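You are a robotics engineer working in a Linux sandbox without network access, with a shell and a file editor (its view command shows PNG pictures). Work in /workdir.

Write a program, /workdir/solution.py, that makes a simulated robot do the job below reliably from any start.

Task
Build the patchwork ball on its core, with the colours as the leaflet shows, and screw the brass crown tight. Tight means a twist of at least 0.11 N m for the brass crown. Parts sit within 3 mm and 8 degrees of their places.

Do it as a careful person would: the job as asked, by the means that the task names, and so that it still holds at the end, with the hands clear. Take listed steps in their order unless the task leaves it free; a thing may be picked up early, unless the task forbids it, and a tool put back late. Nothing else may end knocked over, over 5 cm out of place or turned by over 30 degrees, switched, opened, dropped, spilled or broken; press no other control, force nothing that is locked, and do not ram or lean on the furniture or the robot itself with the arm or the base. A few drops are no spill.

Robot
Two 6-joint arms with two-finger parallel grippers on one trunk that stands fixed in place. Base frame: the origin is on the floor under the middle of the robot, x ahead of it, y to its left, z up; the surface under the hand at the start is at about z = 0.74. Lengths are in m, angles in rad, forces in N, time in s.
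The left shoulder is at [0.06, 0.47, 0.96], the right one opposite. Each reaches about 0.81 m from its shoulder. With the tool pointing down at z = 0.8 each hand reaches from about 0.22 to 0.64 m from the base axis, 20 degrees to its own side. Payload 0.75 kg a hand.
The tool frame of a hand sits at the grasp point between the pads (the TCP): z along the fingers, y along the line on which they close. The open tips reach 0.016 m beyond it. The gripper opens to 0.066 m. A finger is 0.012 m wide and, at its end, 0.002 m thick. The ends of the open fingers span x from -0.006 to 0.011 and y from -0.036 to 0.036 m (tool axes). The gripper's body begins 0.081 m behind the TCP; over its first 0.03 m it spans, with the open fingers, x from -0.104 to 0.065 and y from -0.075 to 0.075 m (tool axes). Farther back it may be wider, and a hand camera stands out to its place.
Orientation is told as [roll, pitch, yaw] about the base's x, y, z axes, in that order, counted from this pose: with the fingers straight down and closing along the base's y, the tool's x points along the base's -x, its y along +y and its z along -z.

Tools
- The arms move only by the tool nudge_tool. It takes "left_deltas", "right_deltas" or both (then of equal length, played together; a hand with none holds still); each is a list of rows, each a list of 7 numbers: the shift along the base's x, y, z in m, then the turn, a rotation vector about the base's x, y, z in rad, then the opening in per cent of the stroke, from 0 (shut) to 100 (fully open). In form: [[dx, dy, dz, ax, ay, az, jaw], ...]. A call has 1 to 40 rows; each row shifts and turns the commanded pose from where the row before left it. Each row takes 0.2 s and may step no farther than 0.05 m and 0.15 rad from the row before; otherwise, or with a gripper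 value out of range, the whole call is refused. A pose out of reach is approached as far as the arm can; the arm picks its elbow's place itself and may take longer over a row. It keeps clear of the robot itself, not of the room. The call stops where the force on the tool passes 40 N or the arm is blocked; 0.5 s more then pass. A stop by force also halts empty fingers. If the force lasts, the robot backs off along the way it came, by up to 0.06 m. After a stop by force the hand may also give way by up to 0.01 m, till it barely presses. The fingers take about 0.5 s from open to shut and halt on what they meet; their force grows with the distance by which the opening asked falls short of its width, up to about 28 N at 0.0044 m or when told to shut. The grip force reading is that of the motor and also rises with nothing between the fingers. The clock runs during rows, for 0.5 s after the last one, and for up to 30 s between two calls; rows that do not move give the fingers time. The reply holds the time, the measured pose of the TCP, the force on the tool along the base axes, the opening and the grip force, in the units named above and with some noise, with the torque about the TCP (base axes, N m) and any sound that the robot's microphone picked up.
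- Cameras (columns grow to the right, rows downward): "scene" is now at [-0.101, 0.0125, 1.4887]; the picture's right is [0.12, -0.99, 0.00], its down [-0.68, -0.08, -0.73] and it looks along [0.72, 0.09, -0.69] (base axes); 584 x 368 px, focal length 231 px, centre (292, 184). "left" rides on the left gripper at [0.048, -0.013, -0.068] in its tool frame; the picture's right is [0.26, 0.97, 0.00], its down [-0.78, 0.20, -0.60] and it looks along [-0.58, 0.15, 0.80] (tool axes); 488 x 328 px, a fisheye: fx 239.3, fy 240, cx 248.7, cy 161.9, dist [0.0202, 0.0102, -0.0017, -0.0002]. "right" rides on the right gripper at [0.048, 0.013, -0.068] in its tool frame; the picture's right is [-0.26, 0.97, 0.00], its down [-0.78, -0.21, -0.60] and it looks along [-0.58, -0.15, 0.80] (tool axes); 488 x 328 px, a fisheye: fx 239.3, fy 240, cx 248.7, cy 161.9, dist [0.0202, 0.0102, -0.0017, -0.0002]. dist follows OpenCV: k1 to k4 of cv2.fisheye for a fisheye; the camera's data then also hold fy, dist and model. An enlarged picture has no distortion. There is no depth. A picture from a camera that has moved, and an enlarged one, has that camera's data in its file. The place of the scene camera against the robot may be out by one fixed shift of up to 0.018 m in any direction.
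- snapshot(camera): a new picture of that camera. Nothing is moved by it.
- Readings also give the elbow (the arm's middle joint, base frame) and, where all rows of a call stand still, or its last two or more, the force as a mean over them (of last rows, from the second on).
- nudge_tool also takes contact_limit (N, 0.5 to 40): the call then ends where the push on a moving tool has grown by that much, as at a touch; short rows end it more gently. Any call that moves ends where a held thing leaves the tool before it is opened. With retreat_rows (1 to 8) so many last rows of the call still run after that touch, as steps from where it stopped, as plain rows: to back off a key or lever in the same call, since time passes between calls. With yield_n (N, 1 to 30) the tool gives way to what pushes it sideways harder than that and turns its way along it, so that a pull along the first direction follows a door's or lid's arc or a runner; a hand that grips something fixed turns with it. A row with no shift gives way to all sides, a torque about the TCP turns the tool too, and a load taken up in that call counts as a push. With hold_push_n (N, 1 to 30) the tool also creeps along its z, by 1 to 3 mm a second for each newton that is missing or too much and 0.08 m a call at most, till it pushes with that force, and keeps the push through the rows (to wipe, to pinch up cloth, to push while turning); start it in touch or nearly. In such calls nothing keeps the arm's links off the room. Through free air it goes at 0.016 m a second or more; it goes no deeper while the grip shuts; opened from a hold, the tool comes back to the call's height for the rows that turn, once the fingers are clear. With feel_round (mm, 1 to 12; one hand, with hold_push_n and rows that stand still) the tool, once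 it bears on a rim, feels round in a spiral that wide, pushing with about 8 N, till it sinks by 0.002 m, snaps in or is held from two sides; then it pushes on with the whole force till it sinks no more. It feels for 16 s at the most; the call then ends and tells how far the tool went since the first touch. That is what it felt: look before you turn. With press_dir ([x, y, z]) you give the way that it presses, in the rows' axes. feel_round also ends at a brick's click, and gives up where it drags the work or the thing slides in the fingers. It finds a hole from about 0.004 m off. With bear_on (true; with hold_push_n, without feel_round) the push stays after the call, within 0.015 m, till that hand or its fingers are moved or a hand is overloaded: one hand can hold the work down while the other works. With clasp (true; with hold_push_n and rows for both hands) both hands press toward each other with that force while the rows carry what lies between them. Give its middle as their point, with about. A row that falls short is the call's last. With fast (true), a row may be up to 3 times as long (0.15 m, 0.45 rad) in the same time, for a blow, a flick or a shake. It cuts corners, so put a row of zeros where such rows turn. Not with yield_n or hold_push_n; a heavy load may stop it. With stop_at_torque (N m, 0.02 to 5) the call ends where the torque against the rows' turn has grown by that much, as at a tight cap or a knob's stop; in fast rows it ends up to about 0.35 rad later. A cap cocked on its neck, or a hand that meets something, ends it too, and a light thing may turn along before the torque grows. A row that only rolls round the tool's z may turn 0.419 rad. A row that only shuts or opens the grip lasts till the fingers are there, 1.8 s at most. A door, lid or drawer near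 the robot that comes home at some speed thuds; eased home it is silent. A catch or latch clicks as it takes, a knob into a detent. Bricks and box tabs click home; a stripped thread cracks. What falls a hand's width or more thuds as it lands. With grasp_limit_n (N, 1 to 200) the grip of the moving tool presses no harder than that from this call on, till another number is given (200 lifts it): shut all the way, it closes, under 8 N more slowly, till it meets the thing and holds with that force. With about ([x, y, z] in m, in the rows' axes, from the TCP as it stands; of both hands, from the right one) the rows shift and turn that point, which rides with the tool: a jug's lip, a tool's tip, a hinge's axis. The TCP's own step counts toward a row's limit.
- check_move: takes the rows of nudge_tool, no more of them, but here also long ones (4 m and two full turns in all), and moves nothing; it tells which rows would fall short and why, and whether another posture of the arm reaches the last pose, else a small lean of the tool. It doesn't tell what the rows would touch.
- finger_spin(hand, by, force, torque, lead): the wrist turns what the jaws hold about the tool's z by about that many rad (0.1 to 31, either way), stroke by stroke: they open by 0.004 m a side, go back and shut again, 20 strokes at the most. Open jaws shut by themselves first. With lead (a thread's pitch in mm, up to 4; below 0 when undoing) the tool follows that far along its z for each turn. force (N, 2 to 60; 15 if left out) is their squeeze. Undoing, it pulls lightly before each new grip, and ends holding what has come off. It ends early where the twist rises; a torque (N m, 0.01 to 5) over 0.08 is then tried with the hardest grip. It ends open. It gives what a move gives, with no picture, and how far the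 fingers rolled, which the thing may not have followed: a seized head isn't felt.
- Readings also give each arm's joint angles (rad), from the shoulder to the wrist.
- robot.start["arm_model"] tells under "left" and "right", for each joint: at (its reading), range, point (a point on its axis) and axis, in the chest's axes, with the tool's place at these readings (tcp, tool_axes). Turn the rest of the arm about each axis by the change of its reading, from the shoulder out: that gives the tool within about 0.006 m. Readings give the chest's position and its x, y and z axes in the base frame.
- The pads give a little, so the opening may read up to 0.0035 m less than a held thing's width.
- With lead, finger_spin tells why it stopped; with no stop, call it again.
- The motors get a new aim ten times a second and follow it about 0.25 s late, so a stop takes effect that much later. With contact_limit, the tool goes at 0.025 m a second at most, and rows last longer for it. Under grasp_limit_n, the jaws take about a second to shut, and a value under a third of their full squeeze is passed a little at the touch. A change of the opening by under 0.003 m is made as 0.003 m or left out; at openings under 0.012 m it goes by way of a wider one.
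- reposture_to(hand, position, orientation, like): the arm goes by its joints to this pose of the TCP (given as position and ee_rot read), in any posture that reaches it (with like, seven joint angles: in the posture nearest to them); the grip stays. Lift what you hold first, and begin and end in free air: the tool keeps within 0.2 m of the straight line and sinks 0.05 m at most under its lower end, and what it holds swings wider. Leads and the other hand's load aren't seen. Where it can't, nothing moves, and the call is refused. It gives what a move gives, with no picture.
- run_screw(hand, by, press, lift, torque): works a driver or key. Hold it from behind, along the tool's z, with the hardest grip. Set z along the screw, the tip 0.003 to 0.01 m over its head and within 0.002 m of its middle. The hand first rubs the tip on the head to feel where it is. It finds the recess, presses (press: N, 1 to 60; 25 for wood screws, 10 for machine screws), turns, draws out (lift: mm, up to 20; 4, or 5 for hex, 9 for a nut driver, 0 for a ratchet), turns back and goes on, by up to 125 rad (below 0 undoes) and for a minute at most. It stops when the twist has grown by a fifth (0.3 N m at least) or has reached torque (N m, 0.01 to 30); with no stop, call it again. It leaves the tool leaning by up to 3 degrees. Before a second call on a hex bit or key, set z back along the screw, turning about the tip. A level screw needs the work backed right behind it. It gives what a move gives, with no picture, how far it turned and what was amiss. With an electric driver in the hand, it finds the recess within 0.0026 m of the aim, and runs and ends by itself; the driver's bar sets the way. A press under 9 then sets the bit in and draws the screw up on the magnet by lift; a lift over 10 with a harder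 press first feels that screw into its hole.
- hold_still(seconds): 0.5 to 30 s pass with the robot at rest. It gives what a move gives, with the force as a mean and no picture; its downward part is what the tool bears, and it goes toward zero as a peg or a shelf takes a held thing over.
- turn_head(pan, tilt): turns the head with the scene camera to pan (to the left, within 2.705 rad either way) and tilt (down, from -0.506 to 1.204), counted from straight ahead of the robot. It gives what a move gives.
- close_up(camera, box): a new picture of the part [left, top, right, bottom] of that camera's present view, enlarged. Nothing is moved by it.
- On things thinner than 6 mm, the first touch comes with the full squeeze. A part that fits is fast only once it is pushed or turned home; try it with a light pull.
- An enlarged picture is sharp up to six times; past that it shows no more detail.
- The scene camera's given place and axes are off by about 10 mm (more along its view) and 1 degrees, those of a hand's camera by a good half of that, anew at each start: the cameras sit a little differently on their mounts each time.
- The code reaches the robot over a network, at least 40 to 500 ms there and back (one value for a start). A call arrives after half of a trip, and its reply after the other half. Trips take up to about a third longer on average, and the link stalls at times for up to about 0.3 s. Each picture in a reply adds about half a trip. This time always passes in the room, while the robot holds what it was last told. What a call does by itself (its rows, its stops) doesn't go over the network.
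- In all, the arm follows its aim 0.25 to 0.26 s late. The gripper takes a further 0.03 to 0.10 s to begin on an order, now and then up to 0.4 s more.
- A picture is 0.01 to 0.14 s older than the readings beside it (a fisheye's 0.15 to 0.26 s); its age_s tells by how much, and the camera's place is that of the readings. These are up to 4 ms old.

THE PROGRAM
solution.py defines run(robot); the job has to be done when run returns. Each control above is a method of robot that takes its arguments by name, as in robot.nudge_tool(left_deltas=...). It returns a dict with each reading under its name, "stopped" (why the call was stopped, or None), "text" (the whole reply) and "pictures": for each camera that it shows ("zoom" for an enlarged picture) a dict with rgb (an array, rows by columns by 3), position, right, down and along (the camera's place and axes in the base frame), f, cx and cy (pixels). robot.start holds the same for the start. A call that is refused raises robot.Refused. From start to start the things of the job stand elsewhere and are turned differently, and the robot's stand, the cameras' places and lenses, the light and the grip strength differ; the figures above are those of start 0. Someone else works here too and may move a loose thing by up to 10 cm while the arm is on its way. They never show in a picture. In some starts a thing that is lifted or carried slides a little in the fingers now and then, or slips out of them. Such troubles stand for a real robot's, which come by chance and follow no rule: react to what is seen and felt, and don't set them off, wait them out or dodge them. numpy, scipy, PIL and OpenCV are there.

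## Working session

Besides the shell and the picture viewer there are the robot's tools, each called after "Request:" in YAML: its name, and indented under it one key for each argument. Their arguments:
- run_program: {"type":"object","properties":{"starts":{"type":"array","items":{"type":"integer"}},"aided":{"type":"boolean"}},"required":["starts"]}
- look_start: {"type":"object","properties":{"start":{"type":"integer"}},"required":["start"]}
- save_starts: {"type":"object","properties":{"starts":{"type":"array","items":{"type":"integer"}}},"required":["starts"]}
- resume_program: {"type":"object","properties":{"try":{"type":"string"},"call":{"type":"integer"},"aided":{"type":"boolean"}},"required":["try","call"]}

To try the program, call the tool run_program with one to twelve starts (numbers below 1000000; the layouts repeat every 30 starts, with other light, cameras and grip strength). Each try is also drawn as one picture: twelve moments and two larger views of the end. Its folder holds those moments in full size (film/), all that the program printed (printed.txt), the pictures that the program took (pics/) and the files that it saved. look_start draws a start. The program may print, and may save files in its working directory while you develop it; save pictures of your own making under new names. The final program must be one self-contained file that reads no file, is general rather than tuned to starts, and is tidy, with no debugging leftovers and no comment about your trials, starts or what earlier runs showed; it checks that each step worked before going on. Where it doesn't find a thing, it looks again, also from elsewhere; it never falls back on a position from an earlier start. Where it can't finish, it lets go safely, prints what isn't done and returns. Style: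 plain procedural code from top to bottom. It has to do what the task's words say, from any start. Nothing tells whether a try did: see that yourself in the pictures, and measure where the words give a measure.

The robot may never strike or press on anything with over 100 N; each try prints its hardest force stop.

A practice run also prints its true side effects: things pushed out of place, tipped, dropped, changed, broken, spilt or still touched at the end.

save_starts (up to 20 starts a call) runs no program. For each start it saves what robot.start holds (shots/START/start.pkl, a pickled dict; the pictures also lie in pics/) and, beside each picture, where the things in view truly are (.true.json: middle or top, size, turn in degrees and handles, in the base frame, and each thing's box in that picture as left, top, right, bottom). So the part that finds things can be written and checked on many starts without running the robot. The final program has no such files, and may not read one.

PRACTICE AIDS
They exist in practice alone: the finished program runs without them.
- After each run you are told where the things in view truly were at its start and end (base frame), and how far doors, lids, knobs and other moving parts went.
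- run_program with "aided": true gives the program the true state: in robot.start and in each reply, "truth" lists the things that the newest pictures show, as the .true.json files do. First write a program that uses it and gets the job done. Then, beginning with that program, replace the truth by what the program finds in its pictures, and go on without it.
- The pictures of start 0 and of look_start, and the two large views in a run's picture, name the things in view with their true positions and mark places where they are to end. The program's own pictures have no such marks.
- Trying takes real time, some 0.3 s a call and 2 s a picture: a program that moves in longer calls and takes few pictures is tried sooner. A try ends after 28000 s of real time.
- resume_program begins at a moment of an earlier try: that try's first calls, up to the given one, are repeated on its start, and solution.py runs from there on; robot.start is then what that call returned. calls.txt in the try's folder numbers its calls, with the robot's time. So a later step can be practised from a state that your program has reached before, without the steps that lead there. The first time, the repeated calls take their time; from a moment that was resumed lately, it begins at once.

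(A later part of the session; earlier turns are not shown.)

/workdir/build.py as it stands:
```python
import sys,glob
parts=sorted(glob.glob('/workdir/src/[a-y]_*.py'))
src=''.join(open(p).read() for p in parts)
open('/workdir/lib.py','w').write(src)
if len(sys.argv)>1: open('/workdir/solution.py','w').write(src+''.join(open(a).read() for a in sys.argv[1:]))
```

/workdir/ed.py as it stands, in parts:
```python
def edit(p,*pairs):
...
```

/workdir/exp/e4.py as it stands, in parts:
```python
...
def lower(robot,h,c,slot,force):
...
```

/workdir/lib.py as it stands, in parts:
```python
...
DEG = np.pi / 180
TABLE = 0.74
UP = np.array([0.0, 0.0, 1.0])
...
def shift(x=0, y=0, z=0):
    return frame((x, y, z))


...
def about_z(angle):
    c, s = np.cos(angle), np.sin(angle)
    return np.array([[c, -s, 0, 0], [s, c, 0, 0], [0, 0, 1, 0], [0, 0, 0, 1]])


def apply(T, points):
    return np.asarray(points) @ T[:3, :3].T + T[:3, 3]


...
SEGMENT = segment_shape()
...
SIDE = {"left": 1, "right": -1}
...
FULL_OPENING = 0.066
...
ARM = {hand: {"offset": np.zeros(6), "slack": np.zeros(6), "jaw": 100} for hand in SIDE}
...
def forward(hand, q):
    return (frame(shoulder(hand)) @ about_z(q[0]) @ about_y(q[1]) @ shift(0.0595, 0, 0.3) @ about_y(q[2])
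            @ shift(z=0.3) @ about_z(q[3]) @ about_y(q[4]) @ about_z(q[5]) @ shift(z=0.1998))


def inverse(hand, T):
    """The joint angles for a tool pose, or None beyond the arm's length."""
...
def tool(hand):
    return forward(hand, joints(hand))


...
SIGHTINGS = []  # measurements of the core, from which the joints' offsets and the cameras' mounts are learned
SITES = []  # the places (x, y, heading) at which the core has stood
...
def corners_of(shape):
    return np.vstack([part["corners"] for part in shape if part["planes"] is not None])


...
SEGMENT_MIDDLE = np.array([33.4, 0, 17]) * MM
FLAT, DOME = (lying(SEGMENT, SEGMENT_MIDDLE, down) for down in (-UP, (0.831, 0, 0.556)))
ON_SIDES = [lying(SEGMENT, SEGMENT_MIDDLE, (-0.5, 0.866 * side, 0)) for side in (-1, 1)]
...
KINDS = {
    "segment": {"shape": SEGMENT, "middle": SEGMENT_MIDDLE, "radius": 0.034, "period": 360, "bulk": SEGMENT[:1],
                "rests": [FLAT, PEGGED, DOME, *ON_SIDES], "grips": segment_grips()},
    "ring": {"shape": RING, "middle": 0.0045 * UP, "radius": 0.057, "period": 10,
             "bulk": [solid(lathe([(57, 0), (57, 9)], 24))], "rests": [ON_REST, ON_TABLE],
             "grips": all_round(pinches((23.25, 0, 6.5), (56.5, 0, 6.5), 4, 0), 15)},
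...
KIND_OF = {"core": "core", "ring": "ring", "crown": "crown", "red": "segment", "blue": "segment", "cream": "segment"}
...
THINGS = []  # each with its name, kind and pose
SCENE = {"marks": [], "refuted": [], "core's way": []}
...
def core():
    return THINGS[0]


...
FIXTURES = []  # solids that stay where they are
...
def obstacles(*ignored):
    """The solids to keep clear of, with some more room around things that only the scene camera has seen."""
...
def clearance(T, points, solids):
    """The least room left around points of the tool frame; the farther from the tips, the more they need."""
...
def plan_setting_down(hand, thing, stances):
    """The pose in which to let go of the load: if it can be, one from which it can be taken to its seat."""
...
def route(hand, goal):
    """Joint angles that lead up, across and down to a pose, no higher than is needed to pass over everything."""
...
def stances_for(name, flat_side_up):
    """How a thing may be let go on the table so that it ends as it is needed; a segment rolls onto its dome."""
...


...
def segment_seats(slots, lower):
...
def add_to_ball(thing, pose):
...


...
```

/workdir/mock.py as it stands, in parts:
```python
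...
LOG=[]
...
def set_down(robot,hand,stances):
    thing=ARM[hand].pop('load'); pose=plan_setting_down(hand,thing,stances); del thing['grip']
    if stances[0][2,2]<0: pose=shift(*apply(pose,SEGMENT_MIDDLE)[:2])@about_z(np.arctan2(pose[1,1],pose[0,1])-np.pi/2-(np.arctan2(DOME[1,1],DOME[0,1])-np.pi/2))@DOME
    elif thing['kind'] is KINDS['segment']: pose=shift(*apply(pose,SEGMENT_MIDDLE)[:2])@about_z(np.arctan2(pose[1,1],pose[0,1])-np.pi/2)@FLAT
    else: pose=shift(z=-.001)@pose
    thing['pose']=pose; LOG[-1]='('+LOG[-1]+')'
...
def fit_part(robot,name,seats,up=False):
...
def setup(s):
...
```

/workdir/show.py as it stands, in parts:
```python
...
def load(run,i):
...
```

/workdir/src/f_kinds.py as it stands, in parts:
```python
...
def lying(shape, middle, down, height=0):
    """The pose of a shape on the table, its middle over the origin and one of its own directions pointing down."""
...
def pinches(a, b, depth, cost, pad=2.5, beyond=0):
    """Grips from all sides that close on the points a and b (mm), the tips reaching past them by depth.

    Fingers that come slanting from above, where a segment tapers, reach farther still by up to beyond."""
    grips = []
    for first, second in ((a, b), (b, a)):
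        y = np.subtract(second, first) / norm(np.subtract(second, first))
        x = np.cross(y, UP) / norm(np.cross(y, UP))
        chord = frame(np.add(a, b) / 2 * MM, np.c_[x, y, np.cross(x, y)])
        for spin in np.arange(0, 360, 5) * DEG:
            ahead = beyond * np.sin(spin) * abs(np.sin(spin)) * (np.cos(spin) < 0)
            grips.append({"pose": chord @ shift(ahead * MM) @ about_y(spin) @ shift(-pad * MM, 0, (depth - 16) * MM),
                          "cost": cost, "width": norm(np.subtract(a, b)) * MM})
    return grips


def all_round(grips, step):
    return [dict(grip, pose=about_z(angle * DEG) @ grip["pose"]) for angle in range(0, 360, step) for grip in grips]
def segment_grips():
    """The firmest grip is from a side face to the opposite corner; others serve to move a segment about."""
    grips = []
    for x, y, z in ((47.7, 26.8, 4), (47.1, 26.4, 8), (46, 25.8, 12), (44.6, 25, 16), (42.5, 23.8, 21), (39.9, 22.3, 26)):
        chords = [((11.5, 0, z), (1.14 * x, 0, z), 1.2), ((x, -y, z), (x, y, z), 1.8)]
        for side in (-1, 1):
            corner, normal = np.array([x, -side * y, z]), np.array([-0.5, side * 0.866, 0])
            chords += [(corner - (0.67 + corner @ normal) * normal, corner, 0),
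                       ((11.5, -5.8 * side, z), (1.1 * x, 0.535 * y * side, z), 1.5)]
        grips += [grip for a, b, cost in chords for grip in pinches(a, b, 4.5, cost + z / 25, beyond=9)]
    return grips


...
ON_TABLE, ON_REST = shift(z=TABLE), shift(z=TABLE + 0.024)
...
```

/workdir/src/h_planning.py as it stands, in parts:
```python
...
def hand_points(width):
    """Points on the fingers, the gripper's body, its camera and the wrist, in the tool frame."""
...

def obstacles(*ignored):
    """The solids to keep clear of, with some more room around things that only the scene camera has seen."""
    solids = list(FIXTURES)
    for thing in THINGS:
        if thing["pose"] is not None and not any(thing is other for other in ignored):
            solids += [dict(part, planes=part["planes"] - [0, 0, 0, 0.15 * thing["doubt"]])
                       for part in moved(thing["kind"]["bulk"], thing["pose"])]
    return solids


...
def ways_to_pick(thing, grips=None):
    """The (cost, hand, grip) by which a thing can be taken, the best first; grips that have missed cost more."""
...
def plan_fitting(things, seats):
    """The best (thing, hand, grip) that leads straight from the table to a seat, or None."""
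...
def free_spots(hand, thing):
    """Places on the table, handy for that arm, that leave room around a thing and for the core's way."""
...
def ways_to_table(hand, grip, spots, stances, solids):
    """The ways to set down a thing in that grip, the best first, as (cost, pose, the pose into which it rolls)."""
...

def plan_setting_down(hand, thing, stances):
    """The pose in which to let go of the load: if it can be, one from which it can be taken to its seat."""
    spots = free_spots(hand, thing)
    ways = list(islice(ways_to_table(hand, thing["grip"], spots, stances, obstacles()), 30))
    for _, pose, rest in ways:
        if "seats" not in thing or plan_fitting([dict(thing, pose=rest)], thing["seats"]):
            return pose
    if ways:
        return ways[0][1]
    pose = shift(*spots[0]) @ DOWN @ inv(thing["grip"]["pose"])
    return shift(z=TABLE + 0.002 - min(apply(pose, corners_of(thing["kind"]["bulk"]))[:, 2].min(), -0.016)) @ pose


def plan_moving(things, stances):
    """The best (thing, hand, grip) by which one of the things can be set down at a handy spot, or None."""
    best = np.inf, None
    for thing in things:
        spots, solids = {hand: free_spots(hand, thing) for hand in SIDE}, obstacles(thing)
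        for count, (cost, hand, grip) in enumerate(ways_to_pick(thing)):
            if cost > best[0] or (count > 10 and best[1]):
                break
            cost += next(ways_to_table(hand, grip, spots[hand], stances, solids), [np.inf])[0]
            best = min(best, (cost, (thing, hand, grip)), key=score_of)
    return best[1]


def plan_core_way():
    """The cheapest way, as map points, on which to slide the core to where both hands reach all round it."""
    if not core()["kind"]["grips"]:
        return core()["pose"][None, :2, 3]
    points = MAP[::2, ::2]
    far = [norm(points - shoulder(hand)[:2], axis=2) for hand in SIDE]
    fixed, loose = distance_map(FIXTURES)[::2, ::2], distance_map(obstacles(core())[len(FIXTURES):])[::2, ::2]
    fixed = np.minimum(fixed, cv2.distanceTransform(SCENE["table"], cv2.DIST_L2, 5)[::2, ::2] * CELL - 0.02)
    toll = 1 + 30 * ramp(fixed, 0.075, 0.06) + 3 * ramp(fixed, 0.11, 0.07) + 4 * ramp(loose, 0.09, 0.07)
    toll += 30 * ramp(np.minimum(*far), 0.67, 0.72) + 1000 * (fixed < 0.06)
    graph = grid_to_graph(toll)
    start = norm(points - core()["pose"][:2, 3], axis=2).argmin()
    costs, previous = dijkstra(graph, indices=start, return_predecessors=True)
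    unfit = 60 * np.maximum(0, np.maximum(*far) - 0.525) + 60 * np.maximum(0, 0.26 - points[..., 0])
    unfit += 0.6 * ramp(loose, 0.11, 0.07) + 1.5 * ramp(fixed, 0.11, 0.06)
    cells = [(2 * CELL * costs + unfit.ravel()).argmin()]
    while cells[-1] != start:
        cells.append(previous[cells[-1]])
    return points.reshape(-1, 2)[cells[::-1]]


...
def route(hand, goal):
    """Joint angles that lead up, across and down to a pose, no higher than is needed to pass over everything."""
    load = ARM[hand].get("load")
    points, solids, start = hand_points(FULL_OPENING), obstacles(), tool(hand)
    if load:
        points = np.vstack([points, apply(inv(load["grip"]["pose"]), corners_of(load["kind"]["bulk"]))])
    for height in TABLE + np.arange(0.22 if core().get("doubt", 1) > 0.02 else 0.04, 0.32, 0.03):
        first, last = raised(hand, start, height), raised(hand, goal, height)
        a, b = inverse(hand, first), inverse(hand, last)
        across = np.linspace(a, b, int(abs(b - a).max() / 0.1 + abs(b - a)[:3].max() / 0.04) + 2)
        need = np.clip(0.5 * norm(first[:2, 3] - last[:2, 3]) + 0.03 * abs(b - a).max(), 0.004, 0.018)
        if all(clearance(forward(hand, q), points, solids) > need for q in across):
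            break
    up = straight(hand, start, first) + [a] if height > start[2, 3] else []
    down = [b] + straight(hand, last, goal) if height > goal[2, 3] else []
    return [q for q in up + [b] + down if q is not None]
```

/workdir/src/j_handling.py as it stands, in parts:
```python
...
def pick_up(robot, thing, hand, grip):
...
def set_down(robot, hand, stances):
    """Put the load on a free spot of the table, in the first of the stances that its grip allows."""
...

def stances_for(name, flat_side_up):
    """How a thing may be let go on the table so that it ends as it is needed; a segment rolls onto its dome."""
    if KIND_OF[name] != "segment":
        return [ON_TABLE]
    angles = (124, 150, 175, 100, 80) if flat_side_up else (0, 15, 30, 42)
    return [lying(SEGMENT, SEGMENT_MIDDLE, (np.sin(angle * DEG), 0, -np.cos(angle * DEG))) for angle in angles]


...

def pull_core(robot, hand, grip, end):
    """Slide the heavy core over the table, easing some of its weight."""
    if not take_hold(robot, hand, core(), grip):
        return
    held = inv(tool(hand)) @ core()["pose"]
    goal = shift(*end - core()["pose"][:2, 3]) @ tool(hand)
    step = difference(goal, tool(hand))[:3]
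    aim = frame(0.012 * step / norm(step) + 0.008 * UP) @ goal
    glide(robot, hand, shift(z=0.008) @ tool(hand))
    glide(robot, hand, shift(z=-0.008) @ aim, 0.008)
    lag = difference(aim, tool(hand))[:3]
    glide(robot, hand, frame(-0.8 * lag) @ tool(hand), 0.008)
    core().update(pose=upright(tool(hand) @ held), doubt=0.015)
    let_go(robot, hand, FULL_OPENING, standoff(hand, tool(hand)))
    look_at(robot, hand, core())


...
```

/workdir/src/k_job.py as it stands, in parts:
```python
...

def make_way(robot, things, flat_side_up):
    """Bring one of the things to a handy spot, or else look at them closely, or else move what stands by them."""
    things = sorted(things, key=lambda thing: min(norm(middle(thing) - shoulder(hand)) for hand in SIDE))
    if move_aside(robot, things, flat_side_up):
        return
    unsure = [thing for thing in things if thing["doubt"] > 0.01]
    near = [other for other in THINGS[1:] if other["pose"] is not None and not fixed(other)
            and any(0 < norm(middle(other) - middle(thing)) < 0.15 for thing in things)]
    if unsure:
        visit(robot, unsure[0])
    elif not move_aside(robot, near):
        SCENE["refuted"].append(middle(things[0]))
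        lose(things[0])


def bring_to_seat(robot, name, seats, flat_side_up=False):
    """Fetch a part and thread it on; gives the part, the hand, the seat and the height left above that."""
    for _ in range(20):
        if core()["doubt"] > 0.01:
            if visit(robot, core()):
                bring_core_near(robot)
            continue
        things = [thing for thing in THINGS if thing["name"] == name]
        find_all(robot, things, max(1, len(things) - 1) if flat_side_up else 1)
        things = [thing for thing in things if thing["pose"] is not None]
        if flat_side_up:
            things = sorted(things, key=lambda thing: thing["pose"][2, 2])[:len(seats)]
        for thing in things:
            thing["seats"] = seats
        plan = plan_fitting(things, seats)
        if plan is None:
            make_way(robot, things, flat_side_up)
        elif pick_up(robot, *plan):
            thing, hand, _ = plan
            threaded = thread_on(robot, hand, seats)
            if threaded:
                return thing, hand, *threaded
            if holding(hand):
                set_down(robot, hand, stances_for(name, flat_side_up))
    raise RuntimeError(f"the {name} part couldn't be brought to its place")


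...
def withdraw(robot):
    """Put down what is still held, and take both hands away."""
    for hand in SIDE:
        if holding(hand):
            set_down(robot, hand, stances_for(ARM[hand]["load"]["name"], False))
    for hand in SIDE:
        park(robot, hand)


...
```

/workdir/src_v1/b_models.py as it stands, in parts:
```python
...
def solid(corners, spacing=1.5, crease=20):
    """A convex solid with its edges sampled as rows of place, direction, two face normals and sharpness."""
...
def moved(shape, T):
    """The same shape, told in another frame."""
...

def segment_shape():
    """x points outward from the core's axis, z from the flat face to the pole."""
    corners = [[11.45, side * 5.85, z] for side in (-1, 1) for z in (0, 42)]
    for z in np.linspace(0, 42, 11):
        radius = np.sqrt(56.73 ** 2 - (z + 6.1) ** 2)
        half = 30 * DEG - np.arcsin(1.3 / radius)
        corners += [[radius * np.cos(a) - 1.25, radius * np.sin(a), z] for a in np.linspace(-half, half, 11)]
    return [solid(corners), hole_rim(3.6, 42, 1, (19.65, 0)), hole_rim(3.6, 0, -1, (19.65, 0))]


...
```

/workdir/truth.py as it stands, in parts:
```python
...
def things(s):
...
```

```bash
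cd /workdir && cut -c1-200 runs/048_start3/log.txt | grep -v "#"
```

```text
 304  791  START c(off)z21 c(off)z21 b(off)z21 r(off)z21 r(off)z21 b+0 c+0 r+0 c+0 r+1 b+1
 318  823  TEST sc 12 10 w 44.6: 45.0 45.0 45.0 [1. 0. 1.] t0 [ 0. -1. 12.] t0 [ 1.  2. 14.] t0
 332  852  TEST sc 12 200 w 44.6: 44.3 44.2 44.1 [ 0. -1.  1.] t1 [ 0. -1.  8.] t3 [ 0.  1. 13.] t2
 347  883  TEST sc 21 10 w 41.2: 42.3 41.9 41.7 [1. 0. 1.] t1 [ 0.  0. 11.] t2 [ 0. -2. 13.] t2
 361  909  TEST sc 21 200 w 41.2: 40.7 40.7 40.6 [ 1. -1.  1.] t2 [-2. -2. 10.] t2 [ 2. -1. 12.] t3
 375  938  TEST cc 16 10 w 50.0: 51.1 51.1 51.1 [2. 0. 0.] t0 [ 1.  0. 10.] t0 [ 3.  0. 12.] t0
 389  964  TEST cc 16 200 w 50.0: 50.7 50.7 50.7 [2. 0. 1.] t0 [ 0.  0. 11.] t0 [ 2. -1. 13.] t1
 403  996  TEST cc 26 10 w 44.5: 42.9 42.9 42.6 [0. 0. 0.] t0 [-1.  1. 10.] t0 [ 3.  1. 12.] t0
 418 1026  TEST sc 30 10 w 35.9: 35.4 35.4 35.0 [0. 0. 1.] t0 [-1.  0. 11.] t1 [ 0.  0. 12.] t1
 427 1047  TEST wedge 20 10 w 29.7: 0.0 0.0 0.0 [  5. -14.   0.] t0  
 441 1080  TEST cc 30 10 w 41.5: 39.4 39.4 39.1 [0. 1. 0.] t0 [-3.  1.  8.] t0 [-1. -1. 13.] t0
 452 1097  !! nudge_tool [('stopped', 'stopped in row 3 (right hand): the held thing left the tool; the commanded pose is now the measured one')]
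 455 1107  TEST wedge 30 10 w 29.7: 23.1 23.1 0.0 [-2. -7.  0.] t0 [-2. -7. 12.] t0 [-12. -14.   0.] t0
 466 1118  found [('cream', [520, -552])]
 479 1154  TEST sc 26 200 w 38.5: 36.7 36.7 36.1 [ 1. -1.  1.] t1 [-1. -1.  9.] t2 [ 2. -2. 13.] t2
 494 1184  TEST cc 26 200 w 44.5: 42.5 42.4 41.9 [-1.  0.  0.] t0 [-1.  0. 11.] t0 [ 0.  0. 12.] t1
 506 1206  !! nudge_tool [('stopped', 'stopped in row 5 (right hand): the held thing left the tool; the commanded pose is now the measured one')]
 508 1214  TEST wedge 20 200 w 29.7: 21.7 21.7 0.0 [ 4. -1.  1.] t2 [ 5. -1. 13.] t2 [ -4. -38.   0.] t0
 511 1218  FINAL c(off)z21 c(off)z21 b(off)z21 r(off)z21 r(off)z21 b+0 c+0 r+0 r+1 b+1 ([348.0, 69.0, -0.0], -21.0, 0, 'core', [0.312, -0.001], -89.0) cpu 8
 511 1218  END
```

```bash
cd /workdir && for f in runs/0[34]*/log.txt; do awk -v f=$f '/TAKE/{t=$0} /left the tool/{print substr(f,6,12), substr(t,10,75), "|", substr($0,index($0,"row"),8), "|", prev} {prev=substr($0,1,40)}' $f; done | cut -c1-170; echo; for f in runs/0[34]*/log.txt; do awk -v f=$f '/TAKE/{t=$0} /look_in_hand n44/{print substr(f,6,12), substr(t,index(t,"TAKE")+5,10), substr(t,index(t,"lean"),17), "|", substr($0,index($0,"n44"),60)}' $f; done | cut -c1-170 | tail -32
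```

```text
033_start0/l  | row 12 ( |  500 1031  threaded (0, 6)
034_start6/l   TAKE blue right at [570.9 -39.8 758.4] lean 38 cost 0.5 q [ 0.5  1.2  0.7 | row 5 (r |  345  796  grip True w 36.1/43.3
045_start3/l    TAKE blue right at [673.7 -61.8 757.2] lean 50 cost 0.5 q [ 0.6  1.2  0. | row 16 ( |  314  812   SET DOWN
047_start38/    TAKE cream right at [ 707.1 -127.6  758.7] lean 50 cost 0.6 q [ 0.5  1.2 | row 12 ( |  498  988   SET DOWN
047_start57/   TAKE cream left at [649.7  38.4 757.7] lean 54 cost 2.1 q [-0.7  1.2  0.8 | row 16 ( |   63  144  SET DOWN
048_start3/l  | row 3 (r |  441 1080  TEST cc 30 10 w 41.5: 39.4 39
048_start3/l  | row 5 (r |  494 1184  TEST cc 26 200 w 44.5: 42.5 4

039_start11/ crown left lean 38 cost 0.0  | n44 0.51 [-0.1  0.7 -0.3] [-17.6   0.7   0.5]
039_start12/ cream righ lean 14 cost 0.3  | n44 0.61 [-3.2 -1.  -1.6] [-18.6  21.6   3. ]
039_start2/l cream righ lean 15 cost 0.3  | n44 0.65 [-1.9 -2.1 -3. ] [-18.6   9.5   0.6]
039_start2/l crown left lean 38 cost 0.0  | n44 0.45 [0.3 1.4 2.6] [-15.8   3.    1.9]
039_start3/l crown left lean 49 cost 0.0  | n44 0.48 [ 0.1 -1.4 -1.1] [-16.9   3.4  -0.2]
047_start1/l blue right lean 30 cost 0.8  | n44 0.53 [ 0.4 -0.2 -3.9] [-18.2   1.8  -1.4] err [-0.3 -0.1
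047_start1/l blue right lean 30 cost 0.8  | n44 0.51 [ 0.2  1.5 -3.1] [-17.    0.4  -3.6] err [-1.1 -6.2
047_start1/l blue right lean 30 cost 0.8  | n44 0.50 [-0.1 -0.6 -2.2] [-18.    0.1  -0.7] err [-0.7 -6.3
047_start1/l cream righ lean 1 cost 0.5 q | n44 0.51 [ 0.3 -1.7 -2.1] [-18.8  -0.1   0.8] err [-2.6 -1.5
047_start1/l cream righ lean 1 cost 0.5 q | n44 0.42 [ 0.4 -2.   2.7] [-22.7  -1.5  -1. ] err [-0.9 -4.1
047_start1/l cream righ lean 1 cost 0.5 q | n44 0.38 [-3.   0.1  1.7] [-19.9   0.8   2.3] err [-1.1 -1.8
047_start40/ cream righ lean 22 cost 0.3  | n44 0.52 [ 1.6 -1.4 -3.4] [-19.2   0.6  -0.6] err [3.8 5.1 2
047_start57/ cream left lean 54 cost 2.1  | n44 0.63 [0.3 1.5 1.3] [-25.5  -6.   -3.1] err [-2.4 -1.1  0
```

```bash
cd /workdir && grep -n "^ *49[89]\|^ *500" runs/047_start38/calls.txt | cut -c1-400; ls runs/047_start38 runs/047_start38/film; sed -n 1,3p runs/047_start38/calls.txt | cut -c1-200
```

```text
498:498 987.7 s close_up
499:499 992.2 s nudge_tool
500:500 1000.8 s nudge_tool
runs/047_start38:
calls.txt
film
film.png
log
log.txt
pics
printed.txt
solution.py
state1.pkl
state10.pkl
state11.pkl
state2.pkl
state3.pkl
state4.pkl
state5.pkl
state6.pkl
state7.pkl
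state8.pkl
state9.pkl
survey11.pkl
survey512.pkl
survey522.pkl
survey532.pkl
survey542.pkl
survey544.pkl
survey546.pkl
survey548.pkl
survey550.pkl
survey553.pkl
survey555.pkl
survey557.pkl
survey559.pkl
survey567.pkl

runs/047_start38/film:
00_0s.png
01_52s.png
02_91s.png
03_135s.png
04_196s.png
05_280s.png
06_351s.png
07_490s.png
08_678s.png
09_840s.png
10_986s.png
11_1106s.png
1 0.1 s close_up
2 0.4 s close_up
3 2.4 s nudge_tool
```

```bash
cd /workdir && export OMP_NUM_THREADS=1 && python3 build.py && cat > rp1.py <<'E'
import pickle,lib; from lib import *
np.set_printoptions(precision=2,suppress=True,linewidth=170)
def restore(path):
    a,SIGHTINGS[:],SITES[:],th,FIXTURES[:],sc,ball,*_=pickle.load(open(path,'rb'))
    for h in SIDE: ARM[h].update(a[h])
    SCENE.update(sc); THINGS[:]=[dict(t,kind=KINDS[KIND_OF[t['name']]]) for t in th]
    for n,T in ball: add_to_ball({'name':{'SEGMENT':'red'}.get(n,n.lower()),'kind':KINDS[n.lower()]},core()['pose']@T)
def viewpose(run,i): return pickle.load(open('/workdir/runs/%s/log/%d.pkl'%(run,i),'rb'))
if __name__=='__main__':
    restore('runs/047_start38/state11.pkl')
    t=next(t for t in THINGS if t['name']=='cream'); tag,v,d=viewpose('047_start38',113); T=v['screens'][0][1]
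    lib.tool=lambda h:T
    t.update(grip={'pose':inv(d['T'])@T,'width':.0433,'cost':.6},pose=None); ARM['right']['load']=t
    t['seats']=segment_seats((4,),False)
    goal=plan_setting_down('right',t,stances_for('cream',False))@t['grip']['pose']
    print('goal',goal[:3,3],inverse('right',goal)); q=inverse('right',T); print('start',q)
    for b in route('right',shift(z=.03)@goal):
        for s in np.linspace(0,1,int(abs(b-q).max()/.15+abs(b-q)[:3].max()/.1)+2)[1:]:
            F=forward('right',q+(b-q)*s); Pp=F@inv(t['grip']['pose'])
            print(q+(b-q)*s,apply(Pp,SEGMENT_MIDDLE)*1e3,'under %.0f'%((apply(Pp,corners_of(SEGMENT))[:,2].min()-TABLE)*1e3),'clear %.0f'%(1e3*clearance(F,apply(inv(t['grip']['pose']),corners_of(SEGMENT)),obstacles())),'tilt %.0f'%(np.arccos(Pp[2,2])/DEG))
        q=b
E
python3 rp1.py | head -30
```

```text
goal [ 0.35 -0.2   0.77] [ 0.43  0.83  1.56  0.67  1.39 -2.53]
start [ 0.5   1.1   0.86 -0.15  0.33  0.19]
[ 0.5   1.05  0.88 -0.14  0.36  0.18] [ 702.66 -133.77  812.98] under 56 clear 17 tilt 1
[ 0.5   1.01  0.89 -0.13  0.39  0.17] [ 701.5  -134.39  832.81] under 76 clear 18 tilt 1
[ 0.5   0.97  0.9  -0.12  0.42  0.16] [ 700.34 -135.01  852.65] under 95 clear 20 tilt 1
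[ 0.5   0.94  0.89 -0.11  0.45  0.15] [ 699.18 -135.63  872.49] under 115 clear 21 tilt 1
[ 0.5   0.91  0.89 -0.11  0.49  0.14] [ 698.02 -136.25  892.32] under 135 clear 22 tilt 1
[ 0.5   0.88  0.87 -0.1   0.54  0.13] [ 696.86 -136.87  912.16] under 155 clear 23 tilt 1
[ 0.5   0.86  0.85 -0.09  0.58  0.13] [ 695.7  -137.49  932.  ] under 175 clear 24 tilt 1
[ 0.5   0.84  0.82 -0.09  0.63  0.12] [ 694.54 -138.11  951.83] under 195 clear 25 tilt 1
[ 0.5   0.82  0.78 -0.08  0.68  0.11] [ 693.38 -138.72  971.67] under 214 clear 27 tilt 1
[ 0.5   0.82  0.73 -0.07  0.74  0.1 ] [ 692.22 -139.34  991.51] under 234 clear 28 tilt 1
[ 0.5   0.82  0.69 -0.07  0.78  0.1 ] [ 691.79 -139.59 1001.44] under 244 clear 28 tilt 1
[ 0.5   0.81  0.66 -0.07  0.81  0.1 ] [ 691.06 -139.96 1011.34] under 254 clear 29 tilt 1
[ 0.5   0.81  0.66 -0.07  0.81  0.1 ] [ 691.06 -139.96 1011.34] under 254 clear 29 tilt 1
[ 0.5   0.8   0.69 -0.04  0.86 -0.  ] [ 680.56 -143.36 1003.05] under 244 clear 40 tilt 5
[ 0.5   0.78  0.72 -0.    0.9  -0.1 ] [ 669.3  -146.56  995.34] under 235 clear 52 tilt 9
[ 0.49  0.76  0.76  0.03  0.95 -0.2 ] [ 657.32 -149.57  988.25] under 227 clear 64 tilt 12
[ 0.49  0.74  0.79  0.06  0.99 -0.29] [ 644.67 -152.39  981.83] under 220 clear 78 tilt 16
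[ 0.49  0.73  0.82  0.1   1.04 -0.39] [ 631.41 -155.04  976.11] under 213 clear 92 tilt 19
[ 0.48  0.71  0.85  0.13  1.09 -0.49] [ 617.58 -157.53  971.12] under 207 clear 107 tilt 21
[ 0.48  0.69  0.88  0.16  1.13 -0.59] [ 603.24 -159.86  966.89] under 202 clear 122 tilt 24
[ 0.48  0.67  0.91  0.2   1.18 -0.68] [ 588.44 -162.07  963.45] under 198 clear 138 tilt 26
[ 0.47  0.65  0.94  0.23  1.23 -0.78] [ 573.25 -164.16  960.82] under 195 clear 155 tilt 27
[ 0.47  0.64  0.97  0.26  1.27 -0.88] [ 557.71 -166.16  959.02] under 192 clear 172 tilt 28
[ 0.47  0.62  1.    0.3   1.32 -0.98] [ 541.88 -168.09  958.06] under 190 clear 189 tilt 29
[ 0.46  0.6   1.03  0.33  1.37 -1.07] [ 525.84 -169.98  957.96] under 190 clear 189 tilt 29
[ 0.46  0.58  1.07  0.36  1.41 -1.17] [ 509.62 -171.85  958.71] under 190 clear 189 tilt 29
[ 0.46  0.56  1.1   0.4   1.46 -1.27] [ 493.31 -173.72  960.32] under 192 clear 191 tilt 28
[ 0.45  0.55  1.13  0.43  1.51 -1.37] [ 476.96 -175.63  962.79] under 194 clear 193 tilt 26
```

```bash
cd /workdir && export OMP_NUM_THREADS=1 && cat truth.py | head -20; python3 - <<'E'
from truth import things
import collections
print(collections.Counter(t['name'] for s in range(30) for t in things(s)))
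E
```

```text
import json,numpy as np
def things(s):
    names={}
    for c in ['scene','left','right']:
        for th in json.load(open(f'/workdir/shots/{s}/pics/000_{c}.true.json'))['things']:
            names[(th['name'],tuple(th['centre']))]=th
    return list(names.values())
Counter({'red ball segment': 120, 'blue ball segment': 120, 'cream ball segment': 120, 'ball core stand': 30, 'gold braid ring': 30, 'brass crown': 30, 'segment peg board': 22, 'ring rest': 6, 'cream lantern panel': 2})
```

View /workdir/runs/047_start38/film/10_986s.png

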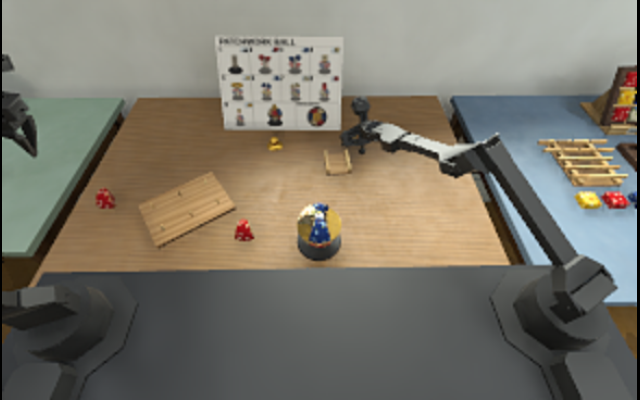

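```bash
cd /workdir && export OMP_NUM_THREADS=1 && python3 - <<'E'
from ed import edit
edit('src/h_planning.py',
 ("""    points, solids, start = hand_points(FULL_OPENING), obstacles(), tool(hand)
""","""    points, start = hand_points(FULL_OPENING), tool(hand)
    solids = [padded(part, -0.025) if part["radius"] > 0.5 else part for part in obstacles()]  # walls have room to spare
"""),
 ("""            solids += [dict(part, planes=part["planes"] - [0, 0, 0, 0.15 * thing["doubt"]])
                       for part in moved(thing["kind"]["bulk"], thing["pose"])]
""","""            solids += [padded(part, 0.15 * thing["doubt"]) for part in moved(thing["kind"]["bulk"], thing["pose"])]
"""),
 ("def obstacles(*ignored):","""def padded(part, margin):
    return dict(part, planes=part["planes"] - [0, 0, 0, margin])


def obstacles(*ignored):"""))
edit('src/f_kinds.py',
 (("    for x, y, z in ((47.7","    return grips\n\n\nSEGMENT_MIDDLE"),
 """    for z in (4, 8, 12, 16, 21, 26, 30):
        x, y, _ = segment_arc(z)[-1]
        chords = [((x, -y, z), (x, y, z), 1.8, 9), ((11.5, 0, z), (1.14 * x, 0, z), 1.2, 0)]
        for side in (-1, 1):
            corner, normal = np.array([x, -side * y, z]), np.array([-0.5, side * 0.866, 0])
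            chords += [(corner - (0.67 + corner @ normal) * normal, corner, 0, 9),
                       ((11.5, -5.8 * side, z), (1.1 * x, 0.535 * y * side, z), 1.5, 0)]
        grips += [grip for a, b, cost, beyond in chords if beyond or z < 24
                  for grip in pinches(a, b, 4.5, cost + z / 25, beyond=beyond)]
"""))
edit('src/b_models.py',
 (("def segment_shape():","    return [solid(corners), hole"),
 '''def segment_arc(z):
    """Points along a segment's round side at the height z."""
    radius = np.sqrt(56.73 ** 2 - (z + 6.1) ** 2)
    half = 30 * DEG - np.arcsin(1.3 / radius)
    return [[radius * np.cos(angle) - 1.25, radius * np.sin(angle), z] for angle in np.linspace(-half, half, 11)]


def segment_shape():
    """x points outward from the core's axis, z from the flat face to the pole."""
    corners = [[11.45, side * 5.85, z] for side in (-1, 1) for z in (0, 42)]
    corners += [corner for z in np.linspace(0, 42, 11) for corner in segment_arc(z)]
'''))
E
cat ed.py; sed -n '/^def segment_grips/,/^SEGMENT_MIDDLE/p' src/f_kinds.py; sed -n '/^def segment_arc/,/^def core_shape/p' src/b_models.py
```

```text
def edit(p,*pairs):
    p='/workdir/'+p; s=open(p).read()
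    for a,b in pairs:
        if isinstance(a,tuple):
            i=s.index(a[0]); j=s.index(a[1],i) if a[1] else len(s); s=s[:i]+b+s[j:]
        else:
            assert s.count(a)==1,(p,a,s.count(a)); s=s.replace(a,b)
    open(p,'w').write(s)
def segment_grips():
    """The firmest grip is from a side face to the opposite corner; others serve to move a segment about."""
    grips = []
    for z in (4, 8, 12, 16, 21, 26, 30):
        x, y, _ = segment_arc(z)[-1]
        chords = [((x, -y, z), (x, y, z), 1.8, 9), ((11.5, 0, z), (1.14 * x, 0, z), 1.2, 0)]
        for side in (-1, 1):
            corner, normal = np.array([x, -side * y, z]), np.array([-0.5, side * 0.866, 0])
            chords += [(corner - (0.67 + corner @ normal) * normal, corner, 0, 9),
                       ((11.5, -5.8 * side, z), (1.1 * x, 0.535 * y * side, z), 1.5, 0)]
        grips += [grip for a, b, cost, beyond in chords if beyond or z < 24
                  for grip in pinches(a, b, 4.5, cost + z / 25, beyond=beyond)]
    return grips


SEGMENT_MIDDLE = np.array([33.4, 0, 17]) * MM
def segment_arc(z):
    """Points along a segment's round side at the height z."""
    radius = np.sqrt(56.73 ** 2 - (z + 6.1) ** 2)
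    half = 30 * DEG - np.arcsin(1.3 / radius)
    return [[radius * np.cos(angle) - 1.25, radius * np.sin(angle), z] for angle in np.linspace(-half, half, 11)]


def segment_shape():
    """x points outward from the core's axis, z from the flat face to the pole."""
    corners = [[11.45, side * 5.85, z] for side in (-1, 1) for z in (0, 42)]
    corners += [corner for z in np.linspace(0, 42, 11) for corner in segment_arc(z)]
    return [solid(corners), hole_rim(3.6, 42, 1, (19.65, 0)), hole_rim(3.6, 0, -1, (19.65, 0))]


def core_shape():
```

```bash
cd /workdir && export OMP_NUM_THREADS=1 && python3 build.py && cat > mock2.py <<'E'
from mock import *
up=sys.argv[1]=='lower'
for place in eval(sys.argv[2]):
  for rn,rest in (('side',ON_SIDES[0]),('dome',DOME),('flat',FLAT)):
    if rn=='flat' and not up: continue
    out=[]
    for yaw in range(0,360,45):
        setup(8); t=next(t for t in THINGS if t['name']=='cream'); THINGS[:]=[core(),t]; core()['pose']=shift(.29,0,TABLE)
        t.update(pose=shift(*place)@about_z(yaw*DEG)@rest,doubt=.004)
        try: fit_part(None,'cream',segment_seats((1,),up),up)
        except RuntimeError as e: LOG.append('FAIL')
        out.append(''.join(LOG).replace('cre',''))
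    print(sys.argv[1],place,rn,*out,flush=True)
E
P="[(.45,-.25),(.628,-.159),(.486,-.03),(.3,.17)]"; time (python3 mock2.py lower "$P" > m0.txt & python3 mock2.py upper "$P" > m1.txt; wait); cat m1.txt m0.txt
```

```text
upper (0.45, -0.25) side (R35*)R0/24 (R35*)R0/24 (R35*)R0/24 (R35*)R0/24 (R35*)R0/24 (R35*)R0/24 (R35*)R0/24 (R35*)R0/24
upper (0.45, -0.25) dome (R28*)R0/24 (R28*)R0/24 (R28*)R0/24 (R28*)R0/24 (R28*)R0/24 (R23*)R0/24 (R28*)R0/24 (R28*)R0/24
upper (0.628, -0.159) side (R40*)R0/24 FAIL FAIL FAIL FAIL FAIL FAIL FAIL
upper (0.628, -0.159) dome FAIL FAIL FAIL FAIL FAIL FAIL FAIL FAIL
upper (0.486, -0.03) side (R35*)R0/24 (R35*)R0/24 FAIL FAIL FAIL (L35*)L0/24 FAIL FAIL
upper (0.486, -0.03) dome FAIL FAIL (L33*)L0/24 (L33*)L0/24 (R28*)R0/24 FAIL (R28*)R0/24 FAIL
upper (0.3, 0.17) side FAIL FAIL (L35*)L0/24 (L35*)L0/24 (L35*)L0/24 (L35*)L0/24 FAIL FAIL
upper (0.3, 0.17) dome (L28*)L0/24 (L28*)L0/24 (L28*)L0/24 FAIL FAIL FAIL FAIL (L28*)L0/24
lower (0.45, -0.25) side (R35*)R24/56 (R35*)R24/56 (R35*)R24/56 FAIL (R35*)R24/56 (R35*)R24/56 (R35*)R24/56 FAIL
lower (0.45, -0.25) dome R24/56 R24/56 R24/56 R24/56 R24/56 R24/56 R24/56 R24/56
lower (0.45, -0.25) flat (R35)R24/56 (R35)R24/56 (R35)R24/56 (R35)R24/56 (R35)R24/56 (R35)R24/56 (R35)R24/56 (R35)R24/56
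lower (0.628, -0.159) side FAIL FAIL FAIL FAIL (R35*)R24/56 FAIL FAIL FAIL
lower (0.628, -0.159) dome R24/56 R27/56 R24/56 R24/56 FAIL FAIL FAIL R24/56
lower (0.628, -0.159) flat (R35*)R24/56 (R35)R24/56 (R34)R24/56 FAIL FAIL FAIL FAIL (R34)R24/56
lower (0.486, -0.03) side FAIL (L35*)L25/56 FAIL FAIL (R35*)R24/56 FAIL FAIL FAIL
lower (0.486, -0.03) dome R24/56 R24/60 R24/56 R24/56 R24/56 L24/56 L24/56 R25/56
lower (0.486, -0.03) flat (R35)R24/56 (R35)R24/56 (R35)R24/56 (R35)R24/56 FAIL (L40)L24/56 (L35)L24/56 (L35)L24/56
lower (0.3, 0.17) side (L40*)L24/56 (L35*)L24/56 FAIL FAIL FAIL FAIL (L35*)L25/56 (L40*)L24/56
lower (0.3, 0.17) dome L25/60 (L25)L24/56 L24/56 L24/56 L24/56 L27/56 L25/56 (L24)L24/60
lower (0.3, 0.17) flat (L40*)L24/60 FAIL (L24*)L24/56 (L35)L24/56 (L35)L24/56 (L35)L24/56 (L35)L24/56 (L35)L24/56
real	2m12.588s
user	3m57.788s
sys	0m1.102s
```

```bash
cd /workdir && export OMP_NUM_THREADS=1 && python3 - <<'E'
from ed import edit
edit('src/f_kinds.py',
 ("""        x = np.cross(y, UP) / norm(np.cross(y, UP))
""","""        x = np.cross(y, UP if y[2] == 0 else (0, 1, 0))
"""),
 ("""    grips = []
    for z in (4, 8""","""    grips = pinches((22, 0, 0), (22, 0, 42), 4.5, 1.3)
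    for z in (4, 8"""))
edit('src/h_planning.py',
 (("def plan_setting_down","    if ways:\n        return ways[0][1]"),
 '''def stances_for(thing):
    """How a thing may be let go on the table so that it ends as it is needed; a segment rolls onto its dome."""
    if thing["kind"] is not KINDS["segment"]:
        return [ON_TABLE]
    lower = "seats" in thing and thing["seats"][0]["pose"][2, 2] < 0
    angles = (124, 150, 175, 100, 80) if lower else (0, 15, 30, 42)
    return [lying(SEGMENT, SEGMENT_MIDDLE, (np.sin(angle * DEG), 0, -np.cos(angle * DEG))) for angle in angles]


def plan_setting_down(hand, thing, stances):
    """The pose in which to let go of the load: if it can be, one from which its way to the seat goes on."""
    spots, wanted = free_spots(hand, thing), stances_for(thing)
    ways = list(islice(ways_to_table(hand, thing["grip"], spots, stances, obstacles()), 30))
    for _, pose, rest in ways:
        resting = dict(thing, pose=rest, doubt=0.004)
        if abs(rest[2] - wanted[0][2])[:3].max() > 0.3:
            if plan_moving(resting, wanted):
                return pose
        elif "seats" not in thing or plan_fitting([resting], thing["seats"]):
            return pose
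'''),
 (("def plan_moving","def plan_core_way"),
 '''def plan_moving(thing, stances):
    """The best (hand, grip) by which a thing can be set down at a handy spot, or None."""
    best, solids = (np.inf, None), obstacles(thing)
    spots = {hand: free_spots(hand, thing) for hand in SIDE}
    for count, (cost, hand, grip) in enumerate(ways_to_pick(thing)):
        if cost > best[0] or (count > 10 and best[1]):
            break
        cost += next(ways_to_table(hand, grip, spots[hand], stances, solids), [np.inf])[0]
        best = min(best, (cost, (hand, grip)), key=score_of)
    return best[1]


'''))
edit('src/j_handling.py',
 (("def stances_for","def pull_core"),
 '''def move_aside(robot, things):
    """Bring one of the things to a handy spot, the right way up or else as it lies; tell whether there was a way."""
    options = [(thing, stances_for(thing)) for thing in things]
    options += [(thing, [lying(SEGMENT, SEGMENT_MIDDLE, -thing["pose"][2, :3])]) for thing in things
                if thing["kind"] is KINDS["segment"]]
    for thing, stances in options:
        plan = plan_moving(thing, stances)
        if plan:
            if pick_up(robot, thing, *plan):
                set_down(robot, plan[0], stances)
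            return True
    return False


'''))
edit('src/k_job.py',
 ("def make_way(robot, things, flat_side_up):","def make_way(robot, things):"),
 ("if move_aside(robot, things, flat_side_up):","if move_aside(robot, things):"),
 ("make_way(robot, things, flat_side_up)\n","make_way(robot, things)\n"),
 ("set_down(robot, hand, stances_for(name, flat_side_up))","set_down(robot, hand, stances_for(thing))"),
 ("""stances_for(ARM[hand]["load"]["name"], False))""","""stances_for(ARM[hand]["load"]))"""))
edit('mock.py',("""    if stances[0][2,2]<0: pose""","""    if thing['kind'] is KINDS['segment'] and abs(stances[0][2,1])>.5: pose=shift(z=-.001)@pose
    elif stances[0][2,2]<0: pose"""))
E
python3 build.py; P="[(.628,-.159),(.486,-.03),(.3,.17),(.7,-.13)]"; time (python3 mock2.py lower "$P" > m0.txt & python3 mock2.py upper "$P" > m1.txt; wait); cat m1.txt m0.txt
```

```text
upper (0.628, -0.159) side (R40*)R0/24 FAIL (R20*)(R50*)R0/24 FAIL (R20*)(R50*)R0/24 FAIL FAIL FAIL
upper (0.628, -0.159) dome (R24)(R33*)R0/24 (R27)(R33*)R0/24 (R24)(R33*)R0/24 (R24)(R33*)R0/24 (R33*)R0/24 (R33*)R0/24 FAIL (R24)(R33*)R0/24
upper (0.486, -0.03) side (R35*)R0/24 (R35*)R0/24 (R10*)(R50*)R0/24 (R6*)(R50*)R0/24 (R10*)(R50*)R0/24 (L35*)L0/24 (R14*)(R50*)R0/24 (R19*)(R50*)R0/24
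upper (0.486, -0.03) dome (L24)(L33*)L0/24 (R24)(R33*)R0/24 (L33*)L0/24 (L33*)L0/24 (R33*)R0/24 (R33*)R0/24 (R33*)R0/24 (R24)(R33*)R0/24
upper (0.3, 0.17) side (L0*)(L35*)L0/24 (L0*)(L35*)L0/24 (L35*)L0/24 (L35*)L0/24 (L35*)L0/24 (L35*)L0/24 (L0*)(L35*)L0/24 (L0*)(L35*)L0/24
upper (0.3, 0.17) dome (L33*)L0/24 (L33*)L0/24 (L33*)L0/24 (L24)(L33*)L0/24 (L24)(L33*)L0/24 (L24)(L33*)L0/24 (L24)(L33*)L0/24 (L33*)L0/24
upper (0.7, -0.13) side FAIL (R40*)(R50*)R0/24 FAIL (R45*)(R50*)R0/24 FAIL FAIL FAIL FAIL
upper (0.7, -0.13) dome FAIL (R46*)(R33*)R0/24 FAIL FAIL FAIL FAIL FAIL FAIL
lower (0.628, -0.159) side (R20*)(R35*)R24/56 FAIL (R20*)(R35*)R24/56 FAIL (R35*)R24/56 FAIL FAIL FAIL
lower (0.628, -0.159) dome R24/56 R27/56 R24/56 R24/56 (R33*)R24/56 (R33*)R24/56 FAIL R24/56
lower (0.628, -0.159) flat (R35*)R24/56 (R35)R24/56 (R34)R24/56 (R34)(R35)R24/56 (R25*)(R35)R24/56 (R20)(R35)R24/56 (R24)(R35)R24/56 (R34)R24/56
lower (0.486, -0.03) side (L25*)(L35*)L25/56 (L35*)L25/56 (R10*)(R35*)R24/56 (R6*)(R35*)R24/56 (R35*)R24/56 (R14*)(R35*)R24/56 (R14*)(R35*)R24/56 (R19*)(R35*)R24/56
lower (0.486, -0.03) dome R24/56 R24/60 R24/56 R24/56 R24/56 L24/56 L24/56 R25/56
lower (0.486, -0.03) flat (R35)R24/56 (R35)R24/56 (R35)R24/56 (R35)R24/56 (R10)(R35)R24/56 (L40)L24/56 (L35)L24/56 (L35)L24/56
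lower (0.3, 0.17) side (L40*)L24/56 (L35*)L24/56 (L0*)(L35*)L25/56 (L0*)(L35*)L25/56 (L0*)(L35*)L25/56 (L0*)(L35*)L25/56 (L35*)L25/56 (L40*)L24/56
lower (0.3, 0.17) dome L25/60 (L25)L24/56 L24/56 L24/56 L24/56 L27/56 L25/56 (L24)L24/60
lower (0.3, 0.17) flat (L40*)L24/60 (L0)(L35)L24/56 (L24*)L24/56 (L35)L24/56 (L35)L24/56 (L35)L24/56 (L35)L24/56 (L35)L24/56
lower (0.7, -0.13) side FAIL (R40*)(R35*)R24/56 FAIL (R45*)R24/56 FAIL FAIL FAIL FAIL
lower (0.7, -0.13) dome FAIL (R46*)R24/56 FAIL FAIL FAIL FAIL FAIL FAIL
lower (0.7, -0.13) flat (R49)R24/56 (R50*)R24/56 (R45*)(R35)R24/56 (R54*)(R35)R24/56 (R50)(R35)R24/56 (R49)(R35)R24/56 (R50*)(R35)R24/56 (R50*)(R35)R24/56
real	3m33.331s
user	6m24.204s
sys	0m2.346s
```

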